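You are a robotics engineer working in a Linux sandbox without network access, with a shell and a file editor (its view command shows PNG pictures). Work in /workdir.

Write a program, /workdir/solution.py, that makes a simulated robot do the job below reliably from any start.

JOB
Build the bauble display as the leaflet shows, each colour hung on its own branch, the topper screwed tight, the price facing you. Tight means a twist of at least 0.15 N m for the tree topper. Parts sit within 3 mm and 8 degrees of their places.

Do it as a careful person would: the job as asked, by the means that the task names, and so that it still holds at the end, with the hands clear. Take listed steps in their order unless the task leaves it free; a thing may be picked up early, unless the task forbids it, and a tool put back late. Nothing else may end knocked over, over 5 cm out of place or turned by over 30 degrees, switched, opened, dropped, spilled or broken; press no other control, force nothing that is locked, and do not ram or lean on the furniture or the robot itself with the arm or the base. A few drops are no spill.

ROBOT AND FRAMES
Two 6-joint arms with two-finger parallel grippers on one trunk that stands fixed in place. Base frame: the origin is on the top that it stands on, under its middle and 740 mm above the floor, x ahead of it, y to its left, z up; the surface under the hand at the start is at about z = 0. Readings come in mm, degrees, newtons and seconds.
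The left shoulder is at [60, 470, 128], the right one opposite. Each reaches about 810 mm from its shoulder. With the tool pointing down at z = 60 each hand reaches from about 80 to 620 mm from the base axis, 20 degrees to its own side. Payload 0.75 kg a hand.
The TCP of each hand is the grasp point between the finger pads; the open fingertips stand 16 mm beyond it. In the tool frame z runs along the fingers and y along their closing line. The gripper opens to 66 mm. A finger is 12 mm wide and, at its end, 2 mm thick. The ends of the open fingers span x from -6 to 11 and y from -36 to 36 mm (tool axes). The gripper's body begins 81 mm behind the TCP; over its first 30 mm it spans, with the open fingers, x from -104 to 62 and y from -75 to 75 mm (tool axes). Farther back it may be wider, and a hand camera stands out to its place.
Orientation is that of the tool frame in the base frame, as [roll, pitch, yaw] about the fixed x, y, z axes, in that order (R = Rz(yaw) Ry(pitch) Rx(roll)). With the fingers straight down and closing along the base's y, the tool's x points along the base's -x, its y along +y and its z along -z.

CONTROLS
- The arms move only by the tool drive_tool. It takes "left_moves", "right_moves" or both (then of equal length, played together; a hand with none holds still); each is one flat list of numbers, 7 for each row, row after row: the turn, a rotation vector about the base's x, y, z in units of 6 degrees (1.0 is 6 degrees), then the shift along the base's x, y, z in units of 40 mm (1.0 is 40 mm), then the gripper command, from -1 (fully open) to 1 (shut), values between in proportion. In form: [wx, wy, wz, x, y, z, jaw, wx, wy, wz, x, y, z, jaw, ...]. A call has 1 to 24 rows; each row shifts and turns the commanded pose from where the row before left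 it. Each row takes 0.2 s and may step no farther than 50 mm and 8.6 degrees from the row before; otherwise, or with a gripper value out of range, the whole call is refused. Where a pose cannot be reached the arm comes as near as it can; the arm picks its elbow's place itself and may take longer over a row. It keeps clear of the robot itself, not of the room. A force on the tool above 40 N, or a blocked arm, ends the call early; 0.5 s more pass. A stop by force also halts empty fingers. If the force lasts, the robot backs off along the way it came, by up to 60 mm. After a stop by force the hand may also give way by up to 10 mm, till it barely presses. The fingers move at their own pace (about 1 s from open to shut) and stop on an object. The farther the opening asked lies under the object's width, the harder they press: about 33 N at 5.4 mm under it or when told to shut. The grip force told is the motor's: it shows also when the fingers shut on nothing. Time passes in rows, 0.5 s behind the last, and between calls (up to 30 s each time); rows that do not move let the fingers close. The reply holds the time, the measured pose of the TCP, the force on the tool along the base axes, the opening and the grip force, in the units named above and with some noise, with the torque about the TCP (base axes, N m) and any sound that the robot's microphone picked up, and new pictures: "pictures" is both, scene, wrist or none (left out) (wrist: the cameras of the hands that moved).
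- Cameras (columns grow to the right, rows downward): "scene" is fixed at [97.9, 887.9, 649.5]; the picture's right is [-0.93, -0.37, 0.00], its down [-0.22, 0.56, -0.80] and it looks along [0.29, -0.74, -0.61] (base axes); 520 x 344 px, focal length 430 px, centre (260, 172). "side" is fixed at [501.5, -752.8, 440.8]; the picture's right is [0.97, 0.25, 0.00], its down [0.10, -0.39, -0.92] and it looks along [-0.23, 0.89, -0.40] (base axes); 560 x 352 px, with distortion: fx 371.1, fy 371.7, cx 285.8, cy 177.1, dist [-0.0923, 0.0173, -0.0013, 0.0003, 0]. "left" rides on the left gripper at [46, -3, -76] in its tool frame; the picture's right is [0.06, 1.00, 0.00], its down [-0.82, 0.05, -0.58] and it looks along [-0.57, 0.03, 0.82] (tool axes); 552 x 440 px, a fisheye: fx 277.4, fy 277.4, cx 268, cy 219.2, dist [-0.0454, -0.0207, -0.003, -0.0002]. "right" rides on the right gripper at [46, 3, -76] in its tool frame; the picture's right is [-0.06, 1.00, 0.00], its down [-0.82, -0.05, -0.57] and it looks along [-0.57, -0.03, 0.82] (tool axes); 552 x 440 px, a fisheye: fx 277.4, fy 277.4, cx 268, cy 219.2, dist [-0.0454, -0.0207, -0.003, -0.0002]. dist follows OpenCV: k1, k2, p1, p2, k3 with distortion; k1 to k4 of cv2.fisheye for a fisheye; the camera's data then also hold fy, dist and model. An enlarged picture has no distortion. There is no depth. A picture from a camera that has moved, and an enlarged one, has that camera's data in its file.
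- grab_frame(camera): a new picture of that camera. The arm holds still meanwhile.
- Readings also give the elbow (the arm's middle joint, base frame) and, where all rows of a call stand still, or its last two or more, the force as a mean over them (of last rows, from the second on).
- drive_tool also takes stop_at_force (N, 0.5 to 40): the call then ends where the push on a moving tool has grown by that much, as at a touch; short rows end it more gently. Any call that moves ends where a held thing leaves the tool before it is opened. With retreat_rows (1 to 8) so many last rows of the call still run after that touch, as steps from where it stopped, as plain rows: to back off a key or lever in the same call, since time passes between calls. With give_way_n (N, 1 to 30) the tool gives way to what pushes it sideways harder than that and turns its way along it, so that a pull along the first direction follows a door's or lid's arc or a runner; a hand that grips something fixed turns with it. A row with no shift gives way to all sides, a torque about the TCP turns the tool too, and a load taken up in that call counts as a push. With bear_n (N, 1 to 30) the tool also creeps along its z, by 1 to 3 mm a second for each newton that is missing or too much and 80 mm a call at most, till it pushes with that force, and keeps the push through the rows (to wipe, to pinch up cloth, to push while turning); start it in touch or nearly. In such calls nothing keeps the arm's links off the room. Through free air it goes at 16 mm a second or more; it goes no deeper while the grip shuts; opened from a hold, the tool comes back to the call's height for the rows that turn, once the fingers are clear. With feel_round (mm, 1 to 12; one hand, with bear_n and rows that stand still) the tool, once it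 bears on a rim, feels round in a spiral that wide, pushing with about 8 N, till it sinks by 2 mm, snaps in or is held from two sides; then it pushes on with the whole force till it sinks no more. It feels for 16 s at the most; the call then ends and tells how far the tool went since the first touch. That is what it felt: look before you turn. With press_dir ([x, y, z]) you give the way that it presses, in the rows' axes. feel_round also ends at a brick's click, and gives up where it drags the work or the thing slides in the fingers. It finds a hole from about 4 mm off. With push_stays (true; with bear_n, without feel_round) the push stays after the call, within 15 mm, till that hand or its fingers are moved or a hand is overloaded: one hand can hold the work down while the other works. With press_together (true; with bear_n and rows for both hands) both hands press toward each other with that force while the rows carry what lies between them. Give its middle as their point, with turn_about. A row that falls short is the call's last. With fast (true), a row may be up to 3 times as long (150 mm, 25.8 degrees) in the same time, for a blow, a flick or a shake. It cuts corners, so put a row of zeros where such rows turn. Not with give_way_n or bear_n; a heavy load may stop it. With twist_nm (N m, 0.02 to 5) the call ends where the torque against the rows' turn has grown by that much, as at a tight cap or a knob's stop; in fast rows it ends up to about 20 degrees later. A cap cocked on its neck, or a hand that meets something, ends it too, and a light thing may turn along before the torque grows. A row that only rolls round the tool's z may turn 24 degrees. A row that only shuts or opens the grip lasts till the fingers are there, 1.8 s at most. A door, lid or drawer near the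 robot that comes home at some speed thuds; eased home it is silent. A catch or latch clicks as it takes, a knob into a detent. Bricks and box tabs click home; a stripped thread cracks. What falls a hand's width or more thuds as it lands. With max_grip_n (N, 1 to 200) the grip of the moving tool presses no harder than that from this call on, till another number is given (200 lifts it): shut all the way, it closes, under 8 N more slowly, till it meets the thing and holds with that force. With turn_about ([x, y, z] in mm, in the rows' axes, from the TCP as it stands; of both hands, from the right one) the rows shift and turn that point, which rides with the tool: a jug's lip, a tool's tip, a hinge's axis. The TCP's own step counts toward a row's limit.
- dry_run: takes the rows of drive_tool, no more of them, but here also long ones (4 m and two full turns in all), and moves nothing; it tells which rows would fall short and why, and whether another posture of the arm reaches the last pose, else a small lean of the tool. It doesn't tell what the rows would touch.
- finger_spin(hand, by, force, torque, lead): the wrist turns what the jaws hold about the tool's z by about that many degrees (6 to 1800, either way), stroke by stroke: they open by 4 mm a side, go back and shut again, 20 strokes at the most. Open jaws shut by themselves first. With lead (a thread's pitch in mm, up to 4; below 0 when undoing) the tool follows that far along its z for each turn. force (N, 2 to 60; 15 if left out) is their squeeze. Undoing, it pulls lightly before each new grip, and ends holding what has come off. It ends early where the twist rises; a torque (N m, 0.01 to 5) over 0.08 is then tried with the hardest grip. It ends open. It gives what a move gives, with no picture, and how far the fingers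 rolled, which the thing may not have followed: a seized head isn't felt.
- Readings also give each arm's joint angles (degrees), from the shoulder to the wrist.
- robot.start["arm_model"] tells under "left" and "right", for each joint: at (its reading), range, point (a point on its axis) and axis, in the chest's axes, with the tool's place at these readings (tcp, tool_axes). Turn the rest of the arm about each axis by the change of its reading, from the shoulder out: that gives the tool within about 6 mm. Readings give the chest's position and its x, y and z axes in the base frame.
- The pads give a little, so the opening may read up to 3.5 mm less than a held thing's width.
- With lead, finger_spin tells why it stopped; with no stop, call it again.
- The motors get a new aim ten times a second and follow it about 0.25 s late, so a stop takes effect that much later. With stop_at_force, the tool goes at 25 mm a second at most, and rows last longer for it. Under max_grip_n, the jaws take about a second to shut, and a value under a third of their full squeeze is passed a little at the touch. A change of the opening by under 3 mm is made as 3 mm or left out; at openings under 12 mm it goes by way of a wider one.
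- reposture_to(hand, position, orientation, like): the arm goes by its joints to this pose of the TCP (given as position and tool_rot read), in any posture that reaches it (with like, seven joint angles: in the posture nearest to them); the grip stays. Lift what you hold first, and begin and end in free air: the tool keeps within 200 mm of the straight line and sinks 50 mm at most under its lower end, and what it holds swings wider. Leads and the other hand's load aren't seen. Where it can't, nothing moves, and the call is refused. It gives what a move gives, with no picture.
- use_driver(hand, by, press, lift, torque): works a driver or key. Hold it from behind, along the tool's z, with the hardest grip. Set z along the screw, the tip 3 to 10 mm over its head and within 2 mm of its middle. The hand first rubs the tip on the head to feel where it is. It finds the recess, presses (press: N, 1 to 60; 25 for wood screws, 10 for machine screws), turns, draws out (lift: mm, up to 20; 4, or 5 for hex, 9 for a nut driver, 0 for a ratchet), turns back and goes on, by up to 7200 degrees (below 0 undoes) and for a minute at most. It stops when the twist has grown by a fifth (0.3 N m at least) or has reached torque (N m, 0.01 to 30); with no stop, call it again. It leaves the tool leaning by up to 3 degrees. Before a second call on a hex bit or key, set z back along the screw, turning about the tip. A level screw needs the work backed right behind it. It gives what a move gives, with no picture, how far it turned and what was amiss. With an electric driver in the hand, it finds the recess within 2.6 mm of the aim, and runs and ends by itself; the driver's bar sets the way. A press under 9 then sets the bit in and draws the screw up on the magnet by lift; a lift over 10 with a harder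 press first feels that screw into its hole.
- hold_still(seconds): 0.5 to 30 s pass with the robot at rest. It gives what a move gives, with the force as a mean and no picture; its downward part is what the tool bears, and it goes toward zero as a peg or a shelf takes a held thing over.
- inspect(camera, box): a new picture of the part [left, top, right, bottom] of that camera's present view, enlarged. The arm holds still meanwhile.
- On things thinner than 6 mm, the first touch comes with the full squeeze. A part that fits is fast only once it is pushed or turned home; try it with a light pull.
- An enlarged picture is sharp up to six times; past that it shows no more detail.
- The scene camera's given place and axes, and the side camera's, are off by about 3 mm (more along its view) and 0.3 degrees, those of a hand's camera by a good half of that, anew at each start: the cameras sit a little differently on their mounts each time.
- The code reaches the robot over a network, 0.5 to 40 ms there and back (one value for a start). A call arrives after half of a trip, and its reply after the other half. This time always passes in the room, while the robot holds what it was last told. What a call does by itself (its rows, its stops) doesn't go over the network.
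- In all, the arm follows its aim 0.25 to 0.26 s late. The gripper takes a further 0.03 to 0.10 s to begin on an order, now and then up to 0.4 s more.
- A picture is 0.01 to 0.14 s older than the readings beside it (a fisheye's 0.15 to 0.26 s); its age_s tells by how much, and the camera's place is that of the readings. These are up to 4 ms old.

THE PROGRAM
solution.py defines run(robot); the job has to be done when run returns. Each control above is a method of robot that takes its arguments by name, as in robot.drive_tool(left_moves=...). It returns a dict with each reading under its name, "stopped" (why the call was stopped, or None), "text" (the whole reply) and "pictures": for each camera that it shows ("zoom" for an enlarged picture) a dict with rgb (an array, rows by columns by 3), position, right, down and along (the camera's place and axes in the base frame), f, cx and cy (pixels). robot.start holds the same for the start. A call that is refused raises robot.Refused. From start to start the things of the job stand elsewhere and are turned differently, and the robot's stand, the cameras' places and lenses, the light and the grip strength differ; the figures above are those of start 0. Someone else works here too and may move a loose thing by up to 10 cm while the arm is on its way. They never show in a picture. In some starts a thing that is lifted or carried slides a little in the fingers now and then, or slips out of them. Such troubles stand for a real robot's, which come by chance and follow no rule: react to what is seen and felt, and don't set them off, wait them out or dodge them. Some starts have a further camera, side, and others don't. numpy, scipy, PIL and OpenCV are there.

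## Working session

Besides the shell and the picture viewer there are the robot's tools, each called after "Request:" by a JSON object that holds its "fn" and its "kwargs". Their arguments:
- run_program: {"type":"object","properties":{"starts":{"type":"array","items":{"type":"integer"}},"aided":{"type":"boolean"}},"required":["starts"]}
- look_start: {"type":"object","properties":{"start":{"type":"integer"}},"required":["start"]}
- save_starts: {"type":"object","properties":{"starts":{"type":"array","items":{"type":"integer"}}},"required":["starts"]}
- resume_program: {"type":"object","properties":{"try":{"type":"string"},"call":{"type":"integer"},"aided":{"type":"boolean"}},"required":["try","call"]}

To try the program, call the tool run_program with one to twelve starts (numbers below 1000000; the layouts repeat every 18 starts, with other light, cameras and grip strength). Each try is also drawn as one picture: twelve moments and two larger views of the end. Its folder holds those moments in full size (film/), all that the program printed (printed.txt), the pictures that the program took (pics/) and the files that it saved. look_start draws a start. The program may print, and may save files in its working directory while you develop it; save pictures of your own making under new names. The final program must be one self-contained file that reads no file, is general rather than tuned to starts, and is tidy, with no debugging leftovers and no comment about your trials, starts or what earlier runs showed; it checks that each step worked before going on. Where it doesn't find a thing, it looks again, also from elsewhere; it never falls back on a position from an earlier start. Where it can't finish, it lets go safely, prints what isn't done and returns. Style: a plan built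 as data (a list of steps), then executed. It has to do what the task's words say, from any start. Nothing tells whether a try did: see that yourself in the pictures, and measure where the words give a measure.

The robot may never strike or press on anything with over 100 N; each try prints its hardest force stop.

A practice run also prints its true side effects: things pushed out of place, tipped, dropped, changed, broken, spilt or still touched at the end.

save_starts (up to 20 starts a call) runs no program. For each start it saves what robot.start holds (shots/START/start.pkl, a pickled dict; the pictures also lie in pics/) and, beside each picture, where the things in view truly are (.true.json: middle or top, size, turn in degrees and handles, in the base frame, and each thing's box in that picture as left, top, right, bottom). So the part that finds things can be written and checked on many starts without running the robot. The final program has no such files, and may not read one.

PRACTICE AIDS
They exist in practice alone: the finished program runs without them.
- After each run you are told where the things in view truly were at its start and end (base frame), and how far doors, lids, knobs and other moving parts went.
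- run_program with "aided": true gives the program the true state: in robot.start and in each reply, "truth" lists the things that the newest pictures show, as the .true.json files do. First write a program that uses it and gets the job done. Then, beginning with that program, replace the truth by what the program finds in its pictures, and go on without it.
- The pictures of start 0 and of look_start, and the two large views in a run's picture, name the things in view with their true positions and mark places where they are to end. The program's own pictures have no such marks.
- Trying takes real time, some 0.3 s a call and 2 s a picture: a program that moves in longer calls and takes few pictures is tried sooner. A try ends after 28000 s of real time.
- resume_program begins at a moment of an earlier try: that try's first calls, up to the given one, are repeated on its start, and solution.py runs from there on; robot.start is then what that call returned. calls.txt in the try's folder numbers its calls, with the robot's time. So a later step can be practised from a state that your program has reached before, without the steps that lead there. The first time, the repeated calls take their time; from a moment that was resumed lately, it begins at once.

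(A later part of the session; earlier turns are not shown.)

```bash
cd /workdir && cat src/b_kin.py src/c_vision.py
```

```text
# ---------------------------------------------------------------- the arms' geometry

SHOULDER = {"left": np.array([60.0, 470.0, 128.0]), "right": np.array([60.0, -470.0, 128.0])}
UPPER_ARM, FOREARM, HAND = np.array([59.55, 0.0, 300.0]), 300.0, 199.8
JOINT_LOW = np.array([-170, -98, 22, -168, -100, -168.0])
JOINT_HIGH = np.array([170, 66, 156, 168, 121, 168.0])
TOOL_AXES = rot_y(90)


def chain(side, q):
    """The tool's pose, and a point and an axis for each joint."""
    waist = rot_z(q[0])
    elbow = SHOULDER[side] + waist @ rot_y(q[1]) @ UPPER_ARM
    fore = waist @ rot_y(q[1] + q[2] - 90)
    wrist = elbow + FOREARM * fore[:, 0]
    hand = fore @ rot_x(q[3]) @ rot_y(q[4])
    tool = pose(wrist + HAND * hand[:, 0], hand @ rot_x(q[5]) @ TOOL_AXES)
    points = np.array([SHOULDER[side], SHOULDER[side], elbow, wrist, wrist, wrist])
    axes = np.array([waist[:, 2], waist[:, 1], waist[:, 1], fore[:, 0], hand[:, 1], hand[:, 0]])
    return tool, points, axes


def forward(side, q):
    return chain(side, q)[0]


def jacobian(side, q, point=None):
    """Shift (mm) and turn (degrees) of the tool at a point, for a degree of each joint."""
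    tool, points, axes = chain(side, q)
    point = tool[:3, 3] if point is None else point
    return np.vstack([np.radians(np.cross(axes, point - points)).T, axes.T])


def joints_for(side, T, near=None):
    """Joint angles that give a tool pose, or None beyond the arm's length."""
    w = T[:3, 3] - HAND * T[:3, 2] - SHOULDER[side]
    upper = np.linalg.norm(UPPER_ARM)
    c = (w @ w - upper ** 2 - FOREARM ** 2) / (2 * upper * FOREARM)
    if abs(c) > 1:
        return None
    bend, crank = np.arccos(c), np.arctan2(UPPER_ARM[0], UPPER_ARM[2])
    rise = np.arctan2(w[2], np.hypot(w[0], w[1])) + np.arctan2(FOREARM * np.sin(bend), upper + FOREARM * c)
    arm = [heading(w), 90 - np.degrees(crank + rise), np.degrees(bend + crank)]
    M = (rot_z(arm[0]) @ rot_y(arm[1] + arm[2] - 90)).T @ T[:3, :3] @ TOOL_AXES.T
    wrist = np.degrees([np.arctan2(M[1, 0], -M[2, 0]), np.arccos(np.clip(M[0, 0], -1, 1)), np.arctan2(M[0, 1], M[0, 2])])
    if near is not None:
        ways = [near[3:] + wrap(x - near[3:]) for x in (wrist, wrist * [1, -1, 1] + [180, 0, 180])]
        wrist = min(ways, key=lambda x: np.abs(x - near[3:]).sum())
    return np.r_[arm, wrist]


def within_limits(q):
    return q is not None and bool(np.all(q > JOINT_LOW) and np.all(q < JOINT_HIGH))


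def read_joints(side, reply):
    """The joint angles, refined by the finer readings of the tool and the elbow."""
    sign = -1 if side == "left" else 1
    q = np.array(reply[side + "_joint angles"])[[0, 1, 3, 4, 5, 6]] * [sign, 1, 1, sign, 1, sign]
    read = pose(reply[side + "_position"], Rotation.from_euler("xyz", reply[side + "_tool_rot"], degrees=True).as_matrix())
    tool, points, _ = chain(side, q)
    elbow = jacobian(side, q, points[2])[:3] * [1, 1, 0, 0, 0, 0]
    A = np.vstack([jacobian(side, q), 0.3 * elbow, np.eye(6)])
    b = np.r_[difference(read, tool), 0.3 * (reply[side + "_elbow"] - points[2]), np.zeros(6)]
    return q + np.linalg.lstsq(A, b, rcond=None)[0]



FRICTION = np.array([0.15, 0.85, 0.48, 0.17, 0.22, 0.2])
SOFTNESS = np.array([[0, 0, 0], [1.1, 0.68, 0.4], [0, 0.33, 0.2], [0, 0, 0.4], [0, 0, 0.5], [0, 0, 0]]) / 300


def sag(side, q):
    """Degrees by which each joint hangs off its command under the arm's weight."""
    tool, points, axes = chain(side, q)
    links = np.array([points[2] - points[1], points[3] - points[2], tool[:3, 3] - points[3]])
    return (SOFTNESS * (axes @ np.cross(links, [0, 0, -1]).T)).sum(1)
# ---------------------------------------------------------------- pictures

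def ramp(x, zero, one):
    return np.clip((x - zero) / (one - zero), 0, 1)


# How much a pixel looks like each material, from its redness u, blueness v and lightness l,
# all as logarithms and measured against the table top.
MATERIALS = {
    "brass": lambda u, v, l: ramp(v, -0.27, -0.5) * ramp(u, -0.05, 0.08) * ramp(u, 0.9, 0.7),
    "green": lambda u, v, l: ramp(u, -0.05, -0.25) * ramp(v, 0.1, -0.03),
    "brown": lambda u, v, l: ramp(u, 0.04, 0.16) * ramp(u, 0.85, 0.7) * ramp(v, -0.5, -0.35) * ramp(v, 0.1, 0.0) * ramp(l, -0.1, -0.4),
    "wood": lambda u, v, l: ramp(u, 0.03, 0.09) * ramp(u, 0.45, 0.3) * ramp(v, -0.06, -0.15) * ramp(v, -0.55, -0.4) * ramp(l, -0.7, -0.3),
    "marble": lambda u, v, l: ramp(l + 3 * v, -0.2, 0.5) * ramp(np.abs(u), 0.1, 0.05),
    "red": lambda u, v, l: ramp(u, 0.45, 0.75) * ramp(v - 0.2 * u, 0.08, -0.04),
    "pink": lambda u, v, l: ramp(u, 0.2, 0.4) * ramp(v - 0.2 * u, -0.04, 0.08),
    "blue": lambda u, v, l: ramp(u, -0.05, -0.25) * ramp(v, 0.05, 0.2),
    "gold": lambda u, v, l: ramp(u, -0.1, -0.03) * ramp(u, 0.3, 0.2) * ramp(v, 0.05, -0.03) * ramp(v, -0.5, -0.35),
    "plywood": lambda u, v, l: ramp(u, 0.04, 0.12) * ramp(u, 0.6, 0.45) * ramp(v, -0.03, -0.12) * ramp(v, -0.55, -0.4),
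    "print": lambda u, v, l: 3 * ramp(u, 0.4, 0.7),
    "dark": lambda u, v, l: ramp(l, 0.2, -2.0),
}


def table_tint(rgb):
    """The colour of the table and the wall, which fill most of a wide picture."""
    c = rgb[::3, ::3].reshape(-1, 3) + 1.0
    u, v = np.log(c[:, 0] / c[:, 1]), np.log(c[:, 2] / c[:, 1])
    plain = (c[:, 1] > 60) & (np.abs(u) < 0.3) & (v > -0.45) & (v < 0.1)
    return np.exp([np.median(u[plain]), 0, np.median(v[plain])])


def sample(image, uv):
    xy = np.ascontiguousarray(uv, np.float32).reshape(-1, uv.shape[-2], 2)
    out = cv2.remap(image, xy, None, cv2.INTER_LINEAR, borderMode=cv2.BORDER_REPLICATE)
    return out.reshape(uv.shape[:-1] + image.shape[2:])


def camera_pose(data):
    axes = np.array([data["right"], data["down"], data["along"]], float).T
    return pose(data["position"], Rotation.from_matrix(axes).as_matrix())


class Picture:
    """A picture with its lens, its camera's pose, and what of the robot covers part of it."""

    def __init__(self, data, tint, camera=None, cover=()):
        self.camera, self.cover = camera_pose(data) if camera is None else camera, list(cover)
        self.f, self.centre = data["f"], np.array([data["cx"], data["cy"]]) - 0.5
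        self.dist = data["dist"] if data.get("model") == "fisheye" else None
        self.colour = cv2.GaussianBlur(data["rgb"].astype(np.float32), (0, 0), 0.7) / tint.astype(np.float32)
        self.size = np.array(self.colour.shape[1::-1])
        logs = np.log(self.colour + 6)
        u, v, green = logs[..., 0] - logs[..., 1], logs[..., 2] - logs[..., 1], logs[..., 1]
        plain = (np.abs(u) < 0.04) & (np.abs(v) < 0.04) & (green > np.log(70))
        level = np.median(green[plain]) if plain.mean() > 0.05 else np.log(140)
        self.features, self.maps = (u, v, green - level), {}

    def material(self, name):
        if name not in self.maps:
            self.maps[name] = MATERIALS[name](*self.features).astype(np.float32)
        return self.maps[name]

    def bent(self, angle):
        return angle * (1 + sum(k * angle ** (2 * i + 2) for i, k in enumerate(self.dist)))

    def project(self, points):
        """Pixels of points given in the camera's frame."""
        if self.dist is None:
            return self.centre + self.f * points[:, :2] / np.maximum(points[:, 2:], 1e-3)
        r = np.linalg.norm(points[:, :2], axis=1, keepdims=True) + 1e-9
        return self.centre + self.f * points[:, :2] / r * self.bent(np.minimum(np.arctan2(r, points[:, 2:]), 1.3))

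    def rays(self, uv):
        xy = (np.atleast_2d(uv) - self.centre) / self.f
        if self.dist is not None:
            r, angles = np.linalg.norm(xy, axis=1, keepdims=True) + 1e-9, np.linspace(0, 1.3, 200)
            xy = xy / r * np.tan(np.interp(r, self.bent(angles), angles))
        return unit(np.c_[xy, np.ones(len(xy))])

    def shows(self, points, border=4):
        uv = self.project(points)
        return (unit(points)[:, 2] > 0.5) & np.all((uv > border) & (uv < self.size - 1 - border), axis=1)


# ---------------------------------------------------------------- fitting shapes to pictures

class Outline:
    """Points on the edges of a body that a picture should show."""

    def __init__(self, picture, shapes, place, others, gap=4.0):
        eye = inverse(place)[:3, 3]
        parts, names = [], []
        for shape in shapes:
            if shape.material is None:
                continue
            spacing = max(0.15, gap * np.linalg.norm(shape.a.reshape(-1, 3).mean(0) - eye) / picture.f)
            points, tangents, out, rim = shape.outline(eye, spacing)
            seen = carry(place, points)
            keep = picture.shows(seen)
            for other in shapes:
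                if other is not shape and keep.any():
                    keep[keep] = ~other.hides(eye, points[keep], -0.05)
            for other_shapes, other_place, margin in others:
                back = inverse(other_place)
                for other in other_shapes:
                    if keep.any():
                        keep[keep] = ~other.hides(back[:3, 3], carry(back, seen[keep]), margin)
            parts.append(np.c_[points, tangents, out, rim][keep])
            names += [shape.material] * int(keep.sum())
        table = np.vstack(parts)
        self.picture, self.points, self.rim = picture, table[:, :3], table[:, 9] > 0
        self.names = np.array(names)
        self.uv = self.pixels(place)
        along = unit(self.pixels(place, 0.05 * table[:, 3:6]) - self.uv)
        self.normals = along[:, ::-1] * [1, -1]
        self.normals *= np.where(((self.pixels(place, 0.05 * table[:, 6:9]) - self.uv) * self.normals).sum(1) < 0, -1, 1)[:, None]

    def pixels(self, place, offset=0.0):
        return self.picture.project(carry(place, self.points + offset))

    def edges(self, reach):
        """For each point the offset of the likeliest edge along its normal, and a weight."""
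        steps = np.arange(-reach - 3, reach + 3.1, 0.5)
        uv = self.uv[:, None] + steps[:, None] * self.normals[:, None]
        side = self.normals[:, None, ::-1] * [1.2, -1.2]
        colour = sum(sample(self.picture.colour, uv + k * side) for k in (-1, 0, 1)) / 3
        slope = np.linalg.norm(colour[:, 2:] - colour[:, :-2], axis=2)[:, 4:-4]
        level = colour[:, 5:-5].mean(2)
        peak = (slope[:, 1:-1] >= slope[:, :-2]) & (slope[:, 1:-1] > slope[:, 2:])
        trust = ramp(slope / (level + 25), 0.015, 0.09)[:, 1:-1] * peak
        for name in set(self.names):
            rows = self.names == name
            m = sample(self.picture.material(name), uv[rows])
            inner, outer = m[:, 2:-10], m[:, 10:-2]
            if name in ("dark", "marble"):
                trust[rows] *= ramp(inner - outer, 0.0, 0.1)
            elif name in ("gold", "plywood"):
                trust[rows] *= 0.3 + 0.7 * inner
            else:
                trust[rows] *= np.where(self.rim[rows, None], 0.15 * inner + 0.85 * ramp(inner - outer, 0, 0.4), np.minimum(inner, outer))
        offsets = steps[6:-6]
        score = trust * np.exp(-0.8 * (offsets / reach) ** 2) * (slope[:, 1:-1] / (slope.max(1, keepdims=True) + 1e-6)) ** 0.3
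        rows, best = np.arange(len(score)), score.argmax(1)
        a, b, c = slope[rows, best], slope[rows, best + 1], slope[rows, best + 2]
        return offsets[best] + 0.25 * np.clip((c - a) / (2 * b - a - c + 1e-6), -1, 1), trust[rows, best]

    def slide(self, reach, turns=(0,)):
        """The shift and turn in the picture that best lays the outline on its materials."""
        blur = max(1.5, reach / 16)
        grid = np.array(list(product(np.arange(-reach, reach + 1, blur), repeat=2)))
        chosen = np.flatnonzero(self.rim)[::max(1, int(self.rim.sum()) // 150)]
        middle, best = self.uv.mean(0), (-np.inf, self.uv)
        slopes = {}
        for name in set(self.names[chosen]):
            smooth = cv2.GaussianBlur(self.picture.material(name), (0, 0), blur)
            slopes[name] = np.dstack(np.gradient(smooth)[::-1])
        for angle in turns:
            R = rot_z(angle)[:2, :2]
            uv, score = middle + (self.uv - middle) @ R.T, np.zeros(len(grid))
            for name, slope in slopes.items():
                rows = chosen[self.names[chosen] == name]
                score -= (sample(slope, uv[rows] + grid[:, None]) * (self.normals[rows] @ R.T)).sum((1, 2))
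            score *= 1 - 0.15 * (grid ** 2).sum(1) / reach ** 2
            if score.max() > best[0]:
                best = (score.max(), uv + grid[score.argmax()])
        return best[1]


class Fit:
    """Finds the numbers x for which layout(x) explains some pictures.

    layout(x) lists, for each picture, (picture, targets, cover): targets are (shapes, place) pairs to
    be matched, cover are (shapes, place, margin) that may hide them; a place is in the camera's frame.
    """

    def __init__(self, layout, spread, slide=0, turns=(0,), reaches=(10, 6, 4, 2.5, 2)):
        spread = np.asarray(spread, float)
        self.layout, self.prior = layout, np.linalg.inv(spread) if spread.ndim == 2 else np.diag(spread ** -2.0)
        self.x, self.information = np.zeros(len(spread)), self.prior
        self.support, self.counts = [], []
        if slide:
            outlines, slopes = self.linear()
            for outline, J in zip(outlines, slopes):
                if outline.rim.sum() > 10:
                    moved = (outline.slide(slide, turns) - outline.uv).ravel()
                    A, w = J.reshape(-1, len(self.x)), 3.0 / len(J)
                    self.information = self.information + w * A.T @ A
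                    self.x = self.x + np.linalg.solve(self.information, w * A.T @ (moved - A @ self.x))
        for reach in reaches:
            self.refine(reach)

    def places(self, x):
        return [place for _, targets, _ in self.layout(x) for _, place in targets]

    def linear(self):
        outlines = [Outline(picture, shapes, place, [(s, p, 0.3) for k, (s, p) in enumerate(targets) if k != i] + list(cover))
                    for picture, targets, cover in self.layout(self.x) for i, (shapes, place) in enumerate(targets)]
        varied = [self.places(self.x + 0.01 * e) for e in np.eye(len(self.x))]
        return outlines, [np.stack([o.pixels(v[k]) - o.uv for v in varied], axis=2) / 0.01 for k, o in enumerate(outlines)]

    def refine(self, reach):
        self.outlines, slopes = self.linear()
        self.counts = [len(o.uv) for o in self.outlines]
        self.support = [0.0] * len(self.counts)
        if not sum(self.counts):
            return
        A = np.vstack([np.einsum("nk,nkx->nx", o.normals, J) for o, J in zip(self.outlines, slopes)])
        offsets, trust = np.hstack([o.edges(reach) for o in self.outlines if len(o.uv)])
        step = np.zeros(len(self.x))
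        for scale in np.geomspace(reach, max(0.5, reach / 5), 6):
            w = trust / (1 + ((offsets - A @ step) / scale) ** 2) ** 2 / max(1.5, reach / 2) ** 2
            self.information = self.prior + (A.T * w) @ A
            step = np.linalg.solve(self.information, (A.T * w) @ offsets - self.prior @ self.x)
        self.x = self.x + step
        self.misses = offsets - A @ step
        self.found = (np.abs(self.misses) < 1.0) & (trust > 0.25)
        self.support = [part.mean() if len(part) else 0.0 for part in np.split(self.found, np.cumsum(self.counts)[:-1])]

    def doubt(self):
        return np.sqrt(np.diag(np.linalg.inv(self.information)))



def fit_body(picture, shapes, place, spread, cover=(), **options):
    """The pose near a guess at which some shapes lie on their edges in a picture."""
    eye = inverse(picture.camera)
    hidden = picture.cover + [(other, eye @ at, 0.5) for other, at in cover]
    fit = Fit(lambda x: [(picture, [(shapes, eye @ nudged(place, x))], hidden)], spread, **options)
    return nudged(place, fit.x), fit


def likeness(picture, probes, places):
    """For each of some poses, how well a part's probes show their materials."""
    seen, score = inverse(picture.camera) @ places, 1.0
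    for material, points in probes.items():
        points = (points @ seen[:, :3, :3].transpose(0, 2, 1) + seen[:, None, :3, 3]).reshape(-1, 3)
        values = sample(picture.material(material), picture.project(points).reshape(len(places), -1, 2))
        score = score * np.minimum(1, (values * picture.shows(points).reshape(values.shape)).mean(1))
    return score


def sightings(picture, model, rests, spots, most):
    """The likeliest poses of a part that rests in one of some ways at one of some spots."""
    material, points = next(iter(model.probes.items()))
    places = np.tile(rests[0], (len(spots), 1, 1))
    places[:, :2, 3] += spots
    spots = spots[likeness(picture, {material: points.mean(0)[None] + ring(4, 0, 4)}, places) > 0.2]
    if not len(spots):
        return []
    places = np.tile(np.array(rests), (len(spots), 1, 1, 1))
    places[:, :, :2, 3] += spots[:, None]
    places = places.reshape(-1, 4, 4)
    score = np.hstack([likeness(picture, model.probes, part) for part in np.array_split(places, 1 + len(places) // 20000)])
    found = []
    while score.max() > 0.35 and len(found) < most:
        near = np.linalg.norm(places[:, :2, 3] - places[score.argmax(), :2, 3], axis=1) < 20
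        best = np.flatnonzero(near & (score > 0.95 * score.max()))
        found.append(places[best[np.linalg.norm(places[best, :2, 3] - places[best, :2, 3].mean(0), axis=1).argmin()]])
        score[near] = 0
    return found
```

```bash
cd /workdir && cat src/d_models.py src/e_arm.py
```

```text
# ---------------------------------------------------------------- the hand's shape

WIDEST = 66.0
PAD = np.array([3.4, 0.0, 16.0])
PALM = Body([block((-35, -75, -100), (22, 75, -79)), block((20, -9, -93), (63, 9, -71)),
             block((-105, -28, -150), (-55, 28, -108)), block((-60, -32, -200), (28, 32, -100))], 12)


def finger(sign, width, sections, material=None):
    """A finger from its cross sections: (z, least x, most x, inner y, outer y)."""
    return Solid([(x, sign * (width / 2 + y), z) for z, x0, x1, y0, y1 in sections for x in (x0, x1) for y in (y0, y1)],
                 material, creases=False)


@lru_cache(None)
def fingers(width):
    sections = [(16, -2, 8.5, 0, 2), (-52, -29, 31, 0, 25), (-80, -20, 20, 0, 25)]
    return Body([finger(sign, width, sections) for sign in (1, -1)], 8)


def fingertips(width):
    return [finger(sign, width, [(16, -1.4, 7.6, 0, 1.6), (0, -7.6, 11, 1.2, 7.2)], "dark") for sign in (1, -1)]


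# ---------------------------------------------------------------- the kit

BASE_TOP, POST_TOP, STUD_TOP = 30.0, 269.0, 283.0
TRAY_TOP = 8.0
SLOT = np.array([0.0, -48.0, BASE_TOP])
POST = Body([Solid(np.vstack([rectangle(4, 4, BASE_TOP), rectangle(4, 4, 266), rectangle(3, 3, POST_TOP)]), "brass", creases=False),
             lathe([(2.9, POST_TOP), (2.9, STUD_TOP - 1), (2.2, STUD_TOP)], "brass", 16)])
SLAB = Body([Solid(np.vstack([rectangle(65, 65, 0, 4), rectangle(65, 65, BASE_TOP - 0.1, 4)])),
             Face(rectangle(65, 65, BASE_TOP, 4), (0, 0, 1), "marble"),
             Face(rectangle(15.3, 2.2, BASE_TOP, centre=SLOT[:2]), (0, 0, 1))], 8)


def spun(step, rest=pose(), whole=360):
    return [upright(0, 0, 0, yaw) @ rest for yaw in np.arange(0, whole, step)]


class Model:
    """A kind of part.

    probes: for each material, points of the part that show it from any side.
    standing, lying: its poses at the origin as it is laid out, and as it may be after a fall.
    """

    def __init__(self, kind, shapes, probes, standing, lying=()):
        self.kind, self.body, self.standing, self.lying = kind, Body(shapes), list(standing), list(lying)
        self.probes = {material: np.asarray(points, float) for material, points in probes.items()}


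def sleeve(height):
    half = height / 2
    shapes = [lathe([(11, -half), (11, half)], "brown"), Face(ring(6.3, half, 16), (0, 0, 1)), Face(ring(6.3, -half, 16), (0, 0, -1))]
    return Model("sleeve", shapes, {"brown": np.vstack([ring(7, z, 4) for z in np.linspace(3 - half, half - 8, 5)])},
                 [pose((0, 0, half))], spun(15, pose((0, 0, 11), rot_y(90)), 180))


def branch(hangers):
    beads = np.array([(side * (x + d), 0, 0) for side in (1, -1) for x in hangers for d in (-13, 13)])
    end = beads[:, 0].max()
    shapes = [block((-12, -12, -7), (12, 12, 7), "green"), Rod((12, 0, 0), (end, 0, 0), 3, "green"), Rod((-12, 0, 0), (-end, 0, 0), 3, "green")]
    shapes += [ball(bead, 5, "wood") for bead in beads] + [Face(rectangle(4.15, 4.15, z), (0, 0, z / 7)) for z in (7, -7)]
    rod = [(side * x, 0, 0) for side in (1, -1) for x in (20, *hangers)]
    return Model("branch", shapes, {"green": np.vstack([rectangle(8, 8, 3), rod]), "wood": beads}, spun(2, pose((0, 0, 7)), 180))


def topper():
    shapes = [lathe([(12, 0), (12, 10), (8, 12.5)], "brass"),
              lathe([(8, 12.5), (14, 18), (16.6, 26), (15.5, 32), (5, 47)], "brass", 12),
              lathe([(5, 47), (7.5, 52), (4, 57)], "brass", 16), lathe([(4, 57), (1.1, 82)], "brass", 12)]
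    probes = np.vstack([ring(8, 4, 4), ring(12, 26, 6), [(0, 0, 40), (0, 0, 52), (0, 0, 62)]])
    return Model("topper", shapes, {"brass": probes}, [pose()], spun(15, pose((-26, 0, 12), rot_y(80))))


ARC = np.array([0.0, 0.0, 51.0])
HOOK = np.array([(x, 0, z) for x, z in [(0, 27.5), (0, 32.5), (-7.5, 40.5), (-7.5, 51), (-5.3, 56.3), (0, 58.5), (5.3, 56.3), (7.5, 51), (7.5, 50)]])


def bauble(colour):
    shapes = [ball((0, 0, 0), 20, colour), lathe([(7.5, 18.5), (6.2, 27.5)], "brass", 12)]
    shapes += [Rod(a, b, 0.8, "brass") for a, b in zip(HOOK, HOOK[1:])]
    lying = [T for roll in (90, -90) for T in spun(20, pose((0, 0, 20), rot_y(109) @ rot_z(roll)))]
    return Model("bauble", shapes, {colour: np.vstack([ring(14, 0, 8), ring(8, -8, 4)]), "brass": ring(3, 25, 4)},
                 [upright(0, 0, 27, 90)], lying)


TAB = 10.0


def tag():
    plate = rectangle(29, 16.5, 0, 5, (0, TAB + 16.5))[:, [0, 2, 1]]
    shapes = [Solid(np.vstack([plate + (0, y, 0) for y in (-2, 2)]), "plywood"), block((-15, -2, 0), (15, 2, TAB), "plywood")]
    writing = [(x, -2, z) for x in range(-16, 17, 4) for z in (21, 26, 31)]
    rim = [(x, -2, z) for x in (-25, 25) for z in (16, 26, 36)] + [(x, -2, 40) for x in (-15, 0, 15)]
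    lying = [T for face in (90, -90) for T in spun(10, pose((0, 0, 2), rot_x(face)) @ pose((0, 0, -26)))]
    return Model("tag", shapes, {"print": writing, "plywood": rim}, spun(10, pose()), lying)


# ---------------------------------------------------------------- the room

class Trouble(Exception):
    """Something did not go as it should."""


class Room:
    """What an arm has to keep clear of: a floor, large bodies with flat faces, and a cloud."""

    def __init__(self, floor, slabs, clouds):
        self.floor, self.slabs = floor, slabs
        self.cloud = np.vstack(clouds + [body.cloud_at(place) for body, place in slabs])

    def gap(self, body, place):
        own = body.cloud_at(place)
        return min((own[:, 2] - own[:, 3]).min() - self.floor, body.gap(place, self.cloud),
                   *(slab.gap(at, own) for slab, at in self.slabs))


PEDESTAL = Rod((0, 0, 0), (0, 0, 120), 72).cloud(20)


def limbs(side, q):
    points = chain(side, q)[1]
    return [Rod(points[1], points[2], 50), Rod(points[2], points[3], 38)]


def slack(side, q, room, width, load=None):
    """Room to spare round an arm in a posture; load is a body with its pose in the hand."""
    if not within_limits(q):
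        return -np.inf
    tool = forward(side, q)
    links = limbs(side, q)
    own = np.vstack([PEDESTAL + [*SHOULDER[side][:2], 0, 0], links[0].cloud(20)])
    gaps = [room.gap(fingers(round(width)), tool), room.gap(PALM, tool) - 5, PALM.gap(tool, own)]
    gaps += [(link.distance(room.cloud[:, :3]) - room.cloud[:, 3]).min() - 15 for link in links]
    if load:
        gaps += [room.gap(load[0], tool @ load[1]), load[0].gap(tool @ load[1], own)]
    return min(gaps)


def sweep(side, a, b):
    """About how far the hand's farthest point goes between two postures."""
    d = difference(forward(side, b), forward(side, a))
    return max(np.linalg.norm(d[:3]) + 2.6 * np.linalg.norm(d[3:]), 3 * np.abs(b - a).max())


def find_way(side, start, goal, room_at, margin=20.0):
    """Postures that lead from start to goal with room to spare, by growing a tree from each end."""
    ends = [(end, room_at(end) - 1.5) for end in (start, goal)]

    def free(a, b):
        steps = np.linspace(a, b, 2 + int(sweep(side, a, b) / 14))[1:]
        return all(room_at(q) >= min(margin, *(spare + 0.12 * sweep(side, end, q) for end, spare in ends))
                   for q in steps[np.argsort(np.arange(len(steps)) * 0.618 % 1)])

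    def branch(tree, q):
        for way in sorted(tree, key=lambda way: np.abs(way[-1] - q).sum())[:2]:
            if free(way[-1], q):
                return way + [q]

    if free(start, goal):
        return [goal]
    dice, trees = np.random.default_rng(0), ([[start]], [[goal]])
    for k in range(600):
        near = forward(side, start + (goal - start) * dice.choice([0, 1, dice.random()]))
        size = 0.4 + k / 100
        q = joints_for(side, nudged(near, size * dice.normal([-20, 0, 50, 0, 0, 0], [40, 40, 40, 8, 8, 8])), start)
        if q is None or room_at(q) < margin / 2:
            continue
        ways = [branch(tree, q) for tree in trees]
        if all(ways):
            way = ways[0] + ways[1][-2::-1]
            for i in range(len(way) - 2, 0, -1):
                if free(way[i - 1], way[i + 1]):
                    del way[i]
            return way[1:]
        for tree, way in zip(trees, ways):
            if way:
                tree.append(way)
    raise Trouble("no free way for the %s hand" % side)


# ---------------------------------------------------------------- an arm with its camera

class Arm:
    """Poses here are true ones: the joints' readings are corrected by calibrated offsets."""

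    def __init__(self, cell, side):
        self.cell, self.side = cell, side
        self.offsets, self.opening, self.held = np.zeros(6), WIDEST, None
        self.read = read_joints(side, cell.reply)
        self.aim, self.push = forward(side, self.read - sag(side, self.read)), np.zeros(6)
        start = cell.reply["pictures"][side]
        self.tint = table_tint(start["rgb"])
        self.lens = Picture(start, self.tint)
        self.mount = self.told_mount = inverse(forward(side, self.read)) @ self.lens.camera

    @property
    def q(self):
        return self.read + self.offsets

    @property
    def tool(self):
        return forward(self.side, self.q)

    @property
    def width(self):
        return self.cell.reply[self.side + "_grip_width"]

    @property
    def load(self):
        return self.held and (self.held.body, self.held.in_hand)

    def cloud(self):
        return np.vstack([PALM.cloud_at(self.tool), fingers(round(self.width)).cloud_at(self.tool)] +
                         [limb.cloud(20) for limb in limbs(self.side, self.q)])

    def posture(self, tool, near=None):
        q = joints_for(self.side, tool, near)
        return q if within_limits(q) else None

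    def drive(self, aims, rest=0, **options):
        """Plays commanded poses as rows. Tells whether they ran to their end."""
        jaw = 1 - 2 * float(np.clip(self.opening, 0, WIDEST)) / WIDEST
        aims = list(aims) + [aims[-1] if aims else self.aim] * rest
        for first in range(0, len(aims), 24):
            part = [self.aim] + aims[first:first + 24]
            steps = [difference(b, a) for a, b in zip(part, part[1:])]
            rows = [float(x) for d in steps for x in (*d[3:] / 6, *d[:3] / 40, jaw)]
            reply = self.cell.call("drive_tool", **{self.side + "_moves": rows}, **options)
            self.aim = part[-1]
            if any("out of reach" in key for key in reply):
                self.aim = forward(self.side, self.read - sag(self.side, self.read) + FRICTION * self.push)
                return False
            if reply["stopped"]:
                tool = forward(self.side, self.read)
                between = [nudged(a, d * t) for a, d in zip(part, steps) for t in np.linspace(0, 1, 21)]
                self.aim = min(between, key=lambda T: np.linalg.norm(difference(T, tool) * [1, 1, 1, 2, 2, 2]))
                return False
        return True

    def follow(self, postures, stride=30.0, rest=0, **options):
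        """Goes through postures, commanding ahead of each joint by its friction and its sag."""
        aims, here = [], self.q
        for q in postures:
            self.push = np.where(np.abs(q - here) > 0.04, np.sign(q - here), self.push)
            for between in np.linspace(here, q, 1 + int(np.ceil(sweep(self.side, here, q) / stride + 1e-6)))[1:]:
                read = between - self.offsets
                aim, last = forward(self.side, read - sag(self.side, read) + FRICTION * self.push), (aims or [self.aim])[-1]
                d = difference(aim, last)
                count = int(max(np.linalg.norm(d[:3]) / 48, np.linalg.norm(d[3:]) / 8.4)) + 1
                aims += [nudged(last, d * (k + 1) / count) for k in range(count)]
            here = q
        return self.drive(aims, rest, **options)

    def straight(self, start, end, near):
        """Postures along a straight line of the tool, or None where it leaves the arm's reach."""
        d, postures = difference(end, start), []
        for t in np.linspace(0, 1, 2 + int(np.linalg.norm(d * [1, 1, 1, 2, 2, 2]) / 20))[1:]:
            near = self.posture(nudged(start, d * t), near)
            if near is None:
                return None
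            postures.append(near)
        return postures

    def move(self, tool, stride=12.0, **options):
        postures = self.straight(self.tool, tool, self.q)
        if postures is None:
            raise Trouble("a place is out of the %s hand's reach" % self.side)
        return self.follow(postures, stride, **options)

    def settle(self, tool, within=1.0, weights=(1, 1, 1, 1.5, 1.5, 1.5), tries=6):
        """Brings the tool to a pose in free air, learning from each miss where the command lies."""
        for _ in range(tries):
            if np.linalg.norm(difference(tool, self.tool) * weights) < within:
                break
            self.move(tool, 8)
            self.aim = nudged(self.aim, -0.6 * np.clip(difference(tool, self.tool), -4, 4))
        return np.linalg.norm(difference(tool, self.tool) * weights)

    def travel(self, tool, room):
        """Goes to a pose by a way that keeps clear of everything."""
        goal = self.posture(tool)
        if goal is None:
            raise Trouble("a place is out of the %s hand's reach" % self.side)
        width = max(self.width, self.opening)
        way = find_way(self.side, self.q, goal, lambda q: slack(self.side, q, room, width, self.load))
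        for q in way:
            ease = q + (self.q - q) * min(1, 15 / (sweep(self.side, self.q, q) + 1e-6))
            if not self.follow([ease, (ease + q) / 2, q], 40):
                raise Trouble("the %s hand was stopped on its way" % self.side)

    def open_to(self, width):
        self.opening = width
        self.drive([], 1)

    def view(self, point, distance, azimuth, tilt):
        """The tool's pose from which its camera has a point ahead, a little clear of the fingers."""
        R = pointing(azimuth, tilt)
        camera = pose(R=R) @ self.mount
        return pose(point - camera[:3, 3] - distance * unit(camera[:3, 2] - 0.1 * camera[:3, 1]), R)

    def zoom(self, points, margin=15):
        """An enlarged picture that takes in some points of the room."""
        uv = self.lens.project(carry(inverse(self.tool @ self.mount), points))
        low = np.clip(uv.min(0) - margin, 0, self.lens.size - 60)
        high = np.clip(uv.max(0) + margin, low + 60, self.lens.size)
        data = self.cell.call("inspect", camera=self.side, box=[int(x) for x in (*low, *high)])["pictures"]["zoom"]
        self.read = joints_for(self.side, camera_pose(data) @ inverse(self.told_mount), self.read)
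        return Picture(data, self.tint, self.tool @ self.mount, [(fingers(round(self.width)).shapes, inverse(self.mount), 1.0)])

    def calibrate_mount(self):
        """Finds where the camera sits from where it sees the open fingertips."""
        tips = fingertips(self.width)
        picture = self.zoom(carry(self.tool, np.vstack([tip.corners for tip in tips])))
        fit = Fit(lambda x: [(picture, [(tips, inverse(shifted(self.told_mount, x)))], [])], [2.5] * 3, slide=30)
        if fit.support[0] > 0.2:
            self.mount = shifted(self.told_mount, fit.x)
        return fit
```

```bash
cd /workdir && cat src/f_cell.py exp_common.py dev.py t15.py mk.sh mock.py t11.py e3.py
```

```text
# ---------------------------------------------------------------- the robot at its table

TRUNK = Body([Rod((0, 0, 0), (0, 0, 900), 50)])
LEAFLET = Body([Solid([(x + 0.25 * z, y, z) for x in (530, 700) for y in (-200, 420) for z in (0, 330)])], 40)
TALLEST = 95.0


class Cell:
    def __init__(self, robot):
        self.robot, self.reply = robot, robot.start
        self.left, self.right = Arm(self, "left"), Arm(self, "right")
        self.base, self.things, self.surveyed = None, [], False

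    def call(self, control, **arguments):
        reply = getattr(self.robot, control)(**arguments)
        if "left_position" in reply:
            self.reply = reply
            for arm in (self.left, self.right):
                arm.read = read_joints(arm.side, reply)
        return reply

    def room(self, arm, without=()):
        """Until everything has been found, the whole table counts as covered with things."""
        other = self.right if arm is self.left else self.left
        clouds = [TRUNK.cloud, other.cloud()]
        clouds += [thing.body.cloud_at(thing.place) for thing in self.things
                   if thing.place is not None and thing is not arm.held and thing not in without]
        slabs = [(LEAFLET, pose())]
        if self.base is not None:
            slabs += [] if SLAB in without else [(SLAB, self.base)]
            clouds += [] if POST in without else [POST.cloud_at(self.base)]
        return Room(0.0 if self.surveyed else TALLEST, slabs, clouds)

    def go_and_see(self, arm, point, distances, azimuths, tilts, spare=25):
        """Takes the first of some views of a point that the arm can get to."""
        room = self.room(arm)
        for azimuth, distance, tilt in product(azimuths, distances, tilts):
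            tool = arm.view(point, distance, azimuth, tilt)
            if slack(arm.side, arm.posture(tool), room, WIDEST, arm.load) > spare:
                arm.travel(tool, room)
                return True
        return False

    def rise(self):
        """Lifts both hands straight up, above the post if they can."""
        for arm in (self.left, self.right):
            lifts = np.arange(0, STUD_TOP + 45 - arm.tool[2, 3], 10)
            lift = max([0, *(z for z in lifts if arm.posture(shifted(arm.tool, [0, 0, z + 15])) is not None)])
            arm.move(shifted(arm.tool, [0, 0, lift]), 25)

    def fit_base(self, picture, place, spread, **options):
        fit = Fit(lambda x: [(picture, [(SLAB.shapes + POST.shapes, inverse(picture.camera) @ nudged(place, x))], picture.cover)],
                  spread, **options)
        return nudged(place, fit.x), fit

    def base_in(self, picture):
        """The base's pose from a wide picture: the post is a tall brass line on a white block."""
        feet = np.array(list(product(np.arange(200, 560, 3.0), np.arange(-200, 400, 3.0), [0])))

        def seen(material, points):
            uv = picture.project(carry(inverse(picture.camera), (feet[:, None] + points).reshape(-1, 3)))
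            return sample(cv2.GaussianBlur(picture.material(material), (0, 0), 1.0), uv.reshape(len(feet), -1, 2)).mean(1)

        score = seen("brass", np.linspace((0, 0, 35), (0, 0, 280), 30)) * (0.2 + seen("marble", ring(50, BASE_TOP, 12)))
        foot = feet[score.argmax()]
        fits = [self.fit_base(picture, upright(*foot, yaw), [8, 8, 3, 0.3, 0.3, 10], slide=10) for yaw in range(-135, -45, 15)]
        place, fit = max(fits, key=lambda found: found[1].support[0])
        return upright(*place[:2, 3], 0, wrap(heading(place[:, 0]) + 90, 90) - 90) if fit.support[0] > 0.4 else None

    def find_base(self):
        for camera in [name for name in ("scene", "side", "left", "right") if name in self.robot.start["pictures"]]:
            data = self.call("grab_frame", camera=camera)["pictures"][camera]
            self.base = self.base_in(Picture(data, table_tint(data["rgb"])))
            if self.base is not None:
                return
        raise Trouble("the base is nowhere to be seen")

    def calibrate(self, arm, turns):
        """Finds an arm's joint offsets, and with the left arm the base's place, from views of the base."""
        self.cell_fit = arm.calibrate_mount()
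        mount, base, views = arm.mount, self.base, []
        outline = carry(base, np.vstack([rectangle(65, 65, 0), rectangle(65, 65, BASE_TOP), [(0, 0, STUD_TOP)]]))
        spread = np.r_[[3.0] * 6, [0.7] * 3, [0.2] * 3, [8, 8, 5] if arm is self.left else [1, 1, 0.1]]

        def misses(x):
            at = nudged(base, np.r_[x[12:14], 0, 0, 0, x[14]])
            return np.hstack([weights @ difference(camera @ inverse(forward(arm.side, read + x[:6]) @ nudged(mount, x[6:12])) @ at, seen)
                              for read, camera, seen, weights in views] + [x / spread])

        facing = heading(base[:3, 3] - SHOULDER[arm.side])
        for turned, tilt in turns:
            azimuths = facing + turned * np.array([1, 0.8, 0.6, 0.4])
            if not self.go_and_see(arm, carry(self.base, (0, 0, 130)), (310, 350, 280, 400), azimuths, (tilt, tilt / 2), 25 if views else 33):
                continue
            picture = arm.zoom(outline, 20 if len(views) > 1 else 45)
            seen, fit = self.fit_base(picture, self.base, [20] * 3 + [4] * 3, slide=70, turns=range(-6, 7, 3), reaches=(14, 10, 6, 4, 2.5, 2))
            if fit.support[0] < 0.55:
                continue
            doubt = np.linalg.inv(fit.information) + np.diag([0.5] * 3 + [0.08] * 3) ** 2
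            views.append((arm.read, picture.camera, seen, np.linalg.cholesky(np.linalg.inv(doubt)).T))
            x = least_squares(misses, np.zeros(15), loss="soft_l1", f_scale=2.5).x
            arm.offsets, arm.mount = x[:6], nudged(mount, x[6:12])
            if arm is self.left:
                self.base = nudged(base, np.r_[x[12:14], 0, 0, 0, x[14]])
            print(arm.side, turned, round(fit.support[0], 2), difference(seen, self.base), np.sqrt(np.mean(misses(x) ** 2)).round(1))
        if len(views) < 3:
            raise Trouble("the %s camera does not see the base well" % arm.side)
        print(x)

import pickle
LOG=[]
class Rec:
    def __init__(s,robot): s.r=robot; s.start=robot.start; s.Refused=robot.Refused; s.last=robot.start; LOG.append(('start',{},robot.start))
    def __getattr__(s,n):
        def f(**k):
            r=getattr(s.r,n)(**k); LOG.append((n,k,r))
            if 'left_position' in r: s.last=r
            return r
        return f
def save(): pickle.dump(LOG,open('log.pkl','wb'))
np.set_printoptions(precision=2,suppress=True,linewidth=170)
PICS=[]
_pi=Picture.__init__
def _rec(self,data,tint,camera=None,cover=()):
    _pi(self,data,tint,camera,cover); self.index=len(PICS); PICS.append((data,tint,self.camera,[(p,m) for s,p,m in cover],LAST[0]))
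Picture.__init__=_rec
LAST=[None]
_call=Cell.call
def _c(self,control,**k):
    r=_call(self,control,**k); LAST[0]=(control,k.get('camera'),self.reply['left_grip_width'],self.reply['right_grip_width'],len(LOG)-1); return r
Cell.call=_c
def save(extra=None): pickle.dump(LOG,open('log.pkl','wb')); pickle.dump((PICS,extra),open('pics.pkl','wb'))
import pickle,glob,os,sys
import numpy as np
np.set_printoptions(precision=2,suppress=True,linewidth=170)
def load(*names):
    g=sys._getframe(1).f_globals
    for n in ('_head',)+names: 
        f=glob.glob(f'/workdir/src/{n}*.py')[0]; exec(compile(open(f).read(),f,'exec'),g)
def log(run): return pickle.load(open(glob.glob(f'/workdir/runs/{run}*/log.pkl')[0],'rb'))
def draw(fit,k=0,scale=1,gain=1.2):
    import cv2
    pics=[]
    for o in fit.outlines:
        if not any(o.picture is p for p in pics): pics.append(o.picture)
    pic=pics[k]; im=cv2.resize(np.clip(pic.colour*gain,0,255).astype(np.uint8),None,fx=scale,fy=scale,interpolation=cv2.INTER_CUBIC)
    P=fit.places(fit.x); i=0
    for o,pl in zip(fit.outlines,P):
        n=len(o.uv)
        if o.picture is pic:
            for (u,v),f in zip(o.pixels(pl),fit.found[i:i+n]): cv2.circle(im,(int(((u+.5)*scale-.5)*16),int(((v+.5)*scale-.5)*16)),14,(0,255,255) if f else (255,0,255),-1,cv2.LINE_AA,4)
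        i+=n
    return im
def campose(p):
    from scipy.spatial.transform import Rotation
    T=np.eye(4); T[:3,3]=p['position']; T[:3,:3]=Rotation.from_matrix(np.array([p['right'],p['down'],p['along']]).T).as_matrix(); return T
def pics(run):
    import sys
    G=sys._getframe(1).f_globals
    P,X=pickle.load(open(glob.glob(f'/workdir/runs/{run}*/pics.pkl')[0],'rb'))
    class Lazy:
        def __init__(s): s.c={}; s.raw=P
        def __len__(s): return len(P)
        def __getitem__(s,i):
            if i not in s.c:
                d,t,c,cov,last=P[i]; w=last and last[2 if last[1]=='left' else 3]
                s.c[i]=G['Picture'](d,t,c,[(G['fingers'](round(w)).shapes,p,m) for p,m in cov[:1]])
            return s.c[i]
    return Lazy(),X
from dev import *
load('a_','b_','c_','d_')
from sheet import sheet
import time
M=dict(long=sleeve(75),short=sleeve(36),b1=branch((66,124)),b2=branch((99,)),b3=branch((75,)),b4=branch((51,)),top=topper(),tag=tag(),**{c:bauble(c) for c in ('red','gold','blue','pink')})
spots=np.array(list(product(np.arange(100,520,2.5),np.arange(-300,540,2.5))))
if __name__=='__main__':
  for run in sys.argv[1:]:
    P,X=pics(run)
    for i in X['views']:
        t=time.time(); out=[]; p=P[i]
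        for n,m in M.items():
            for pl in sightings(p,m,m.standing,spots,6):
                T,f=fit_body(p,m.body.shapes,pl,[5,5,1.5,.3,.3,15 if m.kind=='bauble' else 5],reaches=(6,4,2.5,2))
                out.append(f"{n}({T[0,3]:.0f},{T[1,3]:.0f},{heading(T[:,0]):.0f}) {likeness(p,m.probes,T[None])[0]:.2f}/{f.support[0]:.2f}")
        print(i,round(time.time()-t,1),'; '.join(out))
#!/bin/bash
# mk.sh [experiment.py]
if [ -n "$1" ]; then cat src/_head.py src/[a-y]_*.py exp_common.py $1 > solution.py; else cat src/_head.py src/[a-z]_*.py > solution.py; fi
python -c "import ast;ast.parse(open('solution.py').read())"
import pickle,numpy as np
class Mock:
    """kinematics only; pictures repeat the start's"""
    class Refused(Exception): pass
    def __init__(s,k,G):
        s.start=pickle.load(open(f'/workdir/shots/{k}/start.pkl','rb')); s.G=G; s.r=dict(s.start); s.aim={}; s.q={}; s.rows=0; s.calls=0; s.mount={}
        for a in ('left','right'):
            q=G['read_joints'](a,s.start); s.q[a]=q; s.aim[a]=G['forward'](a,q-G['sag'](a,q)); s.mount[a]=G['inverse'](G['forward'](a,q))@G['camera_pose'](s.start['pictures'][a])
    def drive_tool(s,**k):
        G=s.G; r=dict(s.r); s.calls+=1
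        for a in ('left','right'):
            if a+'_moves' not in k: continue
            M=np.array(k[a+'_moves']).reshape(-1,7); assert 1<=len(M)<=24; s.rows+=len(M)
            for m in M:
                assert np.linalg.norm(m[:3])*6<=8.6 and np.linalg.norm(m[3:6])*40<=50 and abs(m[6])<=1,m
                s.aim[a]=G['nudged'](s.aim[a],np.r_[m[3:6]*40,m[:3]*6]); c=G['joints_for'](a,s.aim[a],s.q[a]); assert c is not None,'out of reach'
                c=c+G['sag'](a,c); s.q[a]=np.clip(s.q[a],c-G['FRICTION'],c+G['FRICTION'])
            q=s.q[a]; T,P,_=G['chain'](a,q); sg=-1 if a=='left' else 1
            r[a+'_position']=T[:3,3]; r[a+'_tool_rot']=G['Rotation'].from_matrix(T[:3,:3]).as_euler('xyz',degrees=True); r[a+'_elbow']=P[2]
            r[a+'_joint angles']=[q[0]*sg,q[1],0,q[2],q[3]*sg,q[4],q[5]*sg]; r[a+'_grip_width']=(1-M[-1,6])*33
        r['stopped']=None; s.r=r; return r
    def pic(s,c):
        d=dict(s.start['pictures'][c])
        if c in s.q:
            C=s.G['forward'](c,s.q[c])@s.mount[c]; d.update(position=C[:3,3],right=C[:3,0],down=C[:3,1],along=C[:3,2])
        return d
    def grab_frame(s,camera): return {'pictures':{camera:s.pic(camera)}}
    def inspect(s,camera,box): return {'pictures':{'zoom':s.pic(camera)}}
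import time,json,sys
from mock import Mock
G={}; exec(open('solution.py').read(),G); np=G['np']; G['save']=lambda x=None:0
class F: support=[1]; information=np.eye(6); x=0
for k in (map(int,sys.argv[1:]) if sys.argv[1:] else range(18)):
    m=Mock(k,G); tr=[t for t in json.load(open(f'shots/{k}/pics/000_scene.true.json'))['things'] if t['name']=='marble base']; m.start['truth']=tr
    G['Cell'].base_in=lambda s,p:G['upright'](*tr[0]['centre'][:2],0,tr[0]['yaw']); G['Cell'].fit_base=lambda s,p,pl,sp,**o:(pl,F); G['Arm'].calibrate_mount=lambda s:F
    out=[]; G['print']=lambda *a:out.append(a); t=time.time()
    try: G['run'](m)
    except G['Trouble'] as e: print('TROUBLE',e)
    print(k,m.calls,m.rows,round(time.time()-t,1),[a[1] for a in out if str(a[0]) in('left','right','no view')])
def run(robot):
    robot=Rec(robot); rng=np.random.default_rng(1); X={}
    try:
        c=Cell(robot); L,R=c.left,c.right
        c.rise(); c.find_base()
        R.travel(pose((230,-280,250),pointing(20,10)),c.room(R))
        c.calibrate(L,[(0,20),(-45,5),(-40,30),(45,30),(50,5)])
        X['base']=c.base; X['views']=[]
        def see(A,p,az,tilts=(0,10),half=150,dist=(330,300,270,360),spare=8):
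            if c.go_and_see(A,np.array(p,float),dist,az+np.array([0,-15,15,-30,30]),tilts,spare):
                pic=A.zoom(np.array(p)+np.vstack([ring(half,0,8),[[0,0,half],[0,0,-half]]]),2); X['views'].append(pic.index)
            else: print('no view',p)
        global TALLEST
        TALLEST=80
        for az in (-50,0,40): see(L,[437,357,25],az,(15,25),35,(170,200))
        TALLEST=20
        for az in (0,25,50): see(L,[247,365,48],az,(42,35),42,(170,200))
        TALLEST=90
        home=pose((330,330,290),pointing(-50,45)); L.travel(home,c.room(L))
        def lat(T): return difference(T,L.tool)[:2]
        for mode in ('S1','S2','S3','S4'):
          E=[]
          for i in range(8):
            T=nudged(home,rng.uniform(-1,1,6)*[25,25,10,2,2,2]); L.move(shifted(T,[0,0,8]),8); L.move(T,3); e=[np.linalg.norm(lat(T))]
            for k in range(5):
                d=np.r_[lat(T),0,0,0,0]
                if mode=='S1': L.drive([nudged(L.aim,d)])
                if mode=='S4': L.drive([nudged(L.aim,d*.5)])
                if mode=='S2':
                    J=jacobian('left',L.q)[:2,3:5]; dq=np.linalg.solve(J,d[:2]); cq=joints_for('left',L.aim,L.q); cq[3:5]+=dq; L.drive([forward('left',cq)])
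                if mode=='S3':
                    L.aim=nudged(L.aim,-.5*d); L.move(shifted(T,[0,0,8]),8); L.move(T,3)
                e.append(np.linalg.norm(lat(T)))
            d0=lat(T); L.drive([shifted(L.aim,[0,0,-2*k]) for k in (1,2,3)]); e.append(np.linalg.norm(lat(T)-d0)); e.append(L.tool[2,3]-T[2,3]); E.append(e)
          print(mode,np.sqrt(np.mean(np.square(E),0)),np.max(E,0))
        L.travel(pose((230,400,260),pointing(-20,10)),c.room(L))
        c.calibrate(R,[(0,20),(-35,25),(35,5),(30,35)])
        TALLEST=78
        for az in (30,70,110): see(R,[367,16,35],az,(25,35),42,(180,210))
        TALLEST=40
        for p,h in (([342,-252,7],145),([375,-167,7],120),([358,-113,7],95),([374,-56,7],70)): see(R,p,85,(0,),h,(h*2.2,h*2.6))
        see(R,[375,-167,7],50,(10,),25,(160,180))
        for cam in ('scene','side'):
            d=robot.grab_frame(camera=cam)['pictures'][cam]; X['views'].append(Picture(d,table_tint(d['rgb'])).index)
    finally: save(X)
```

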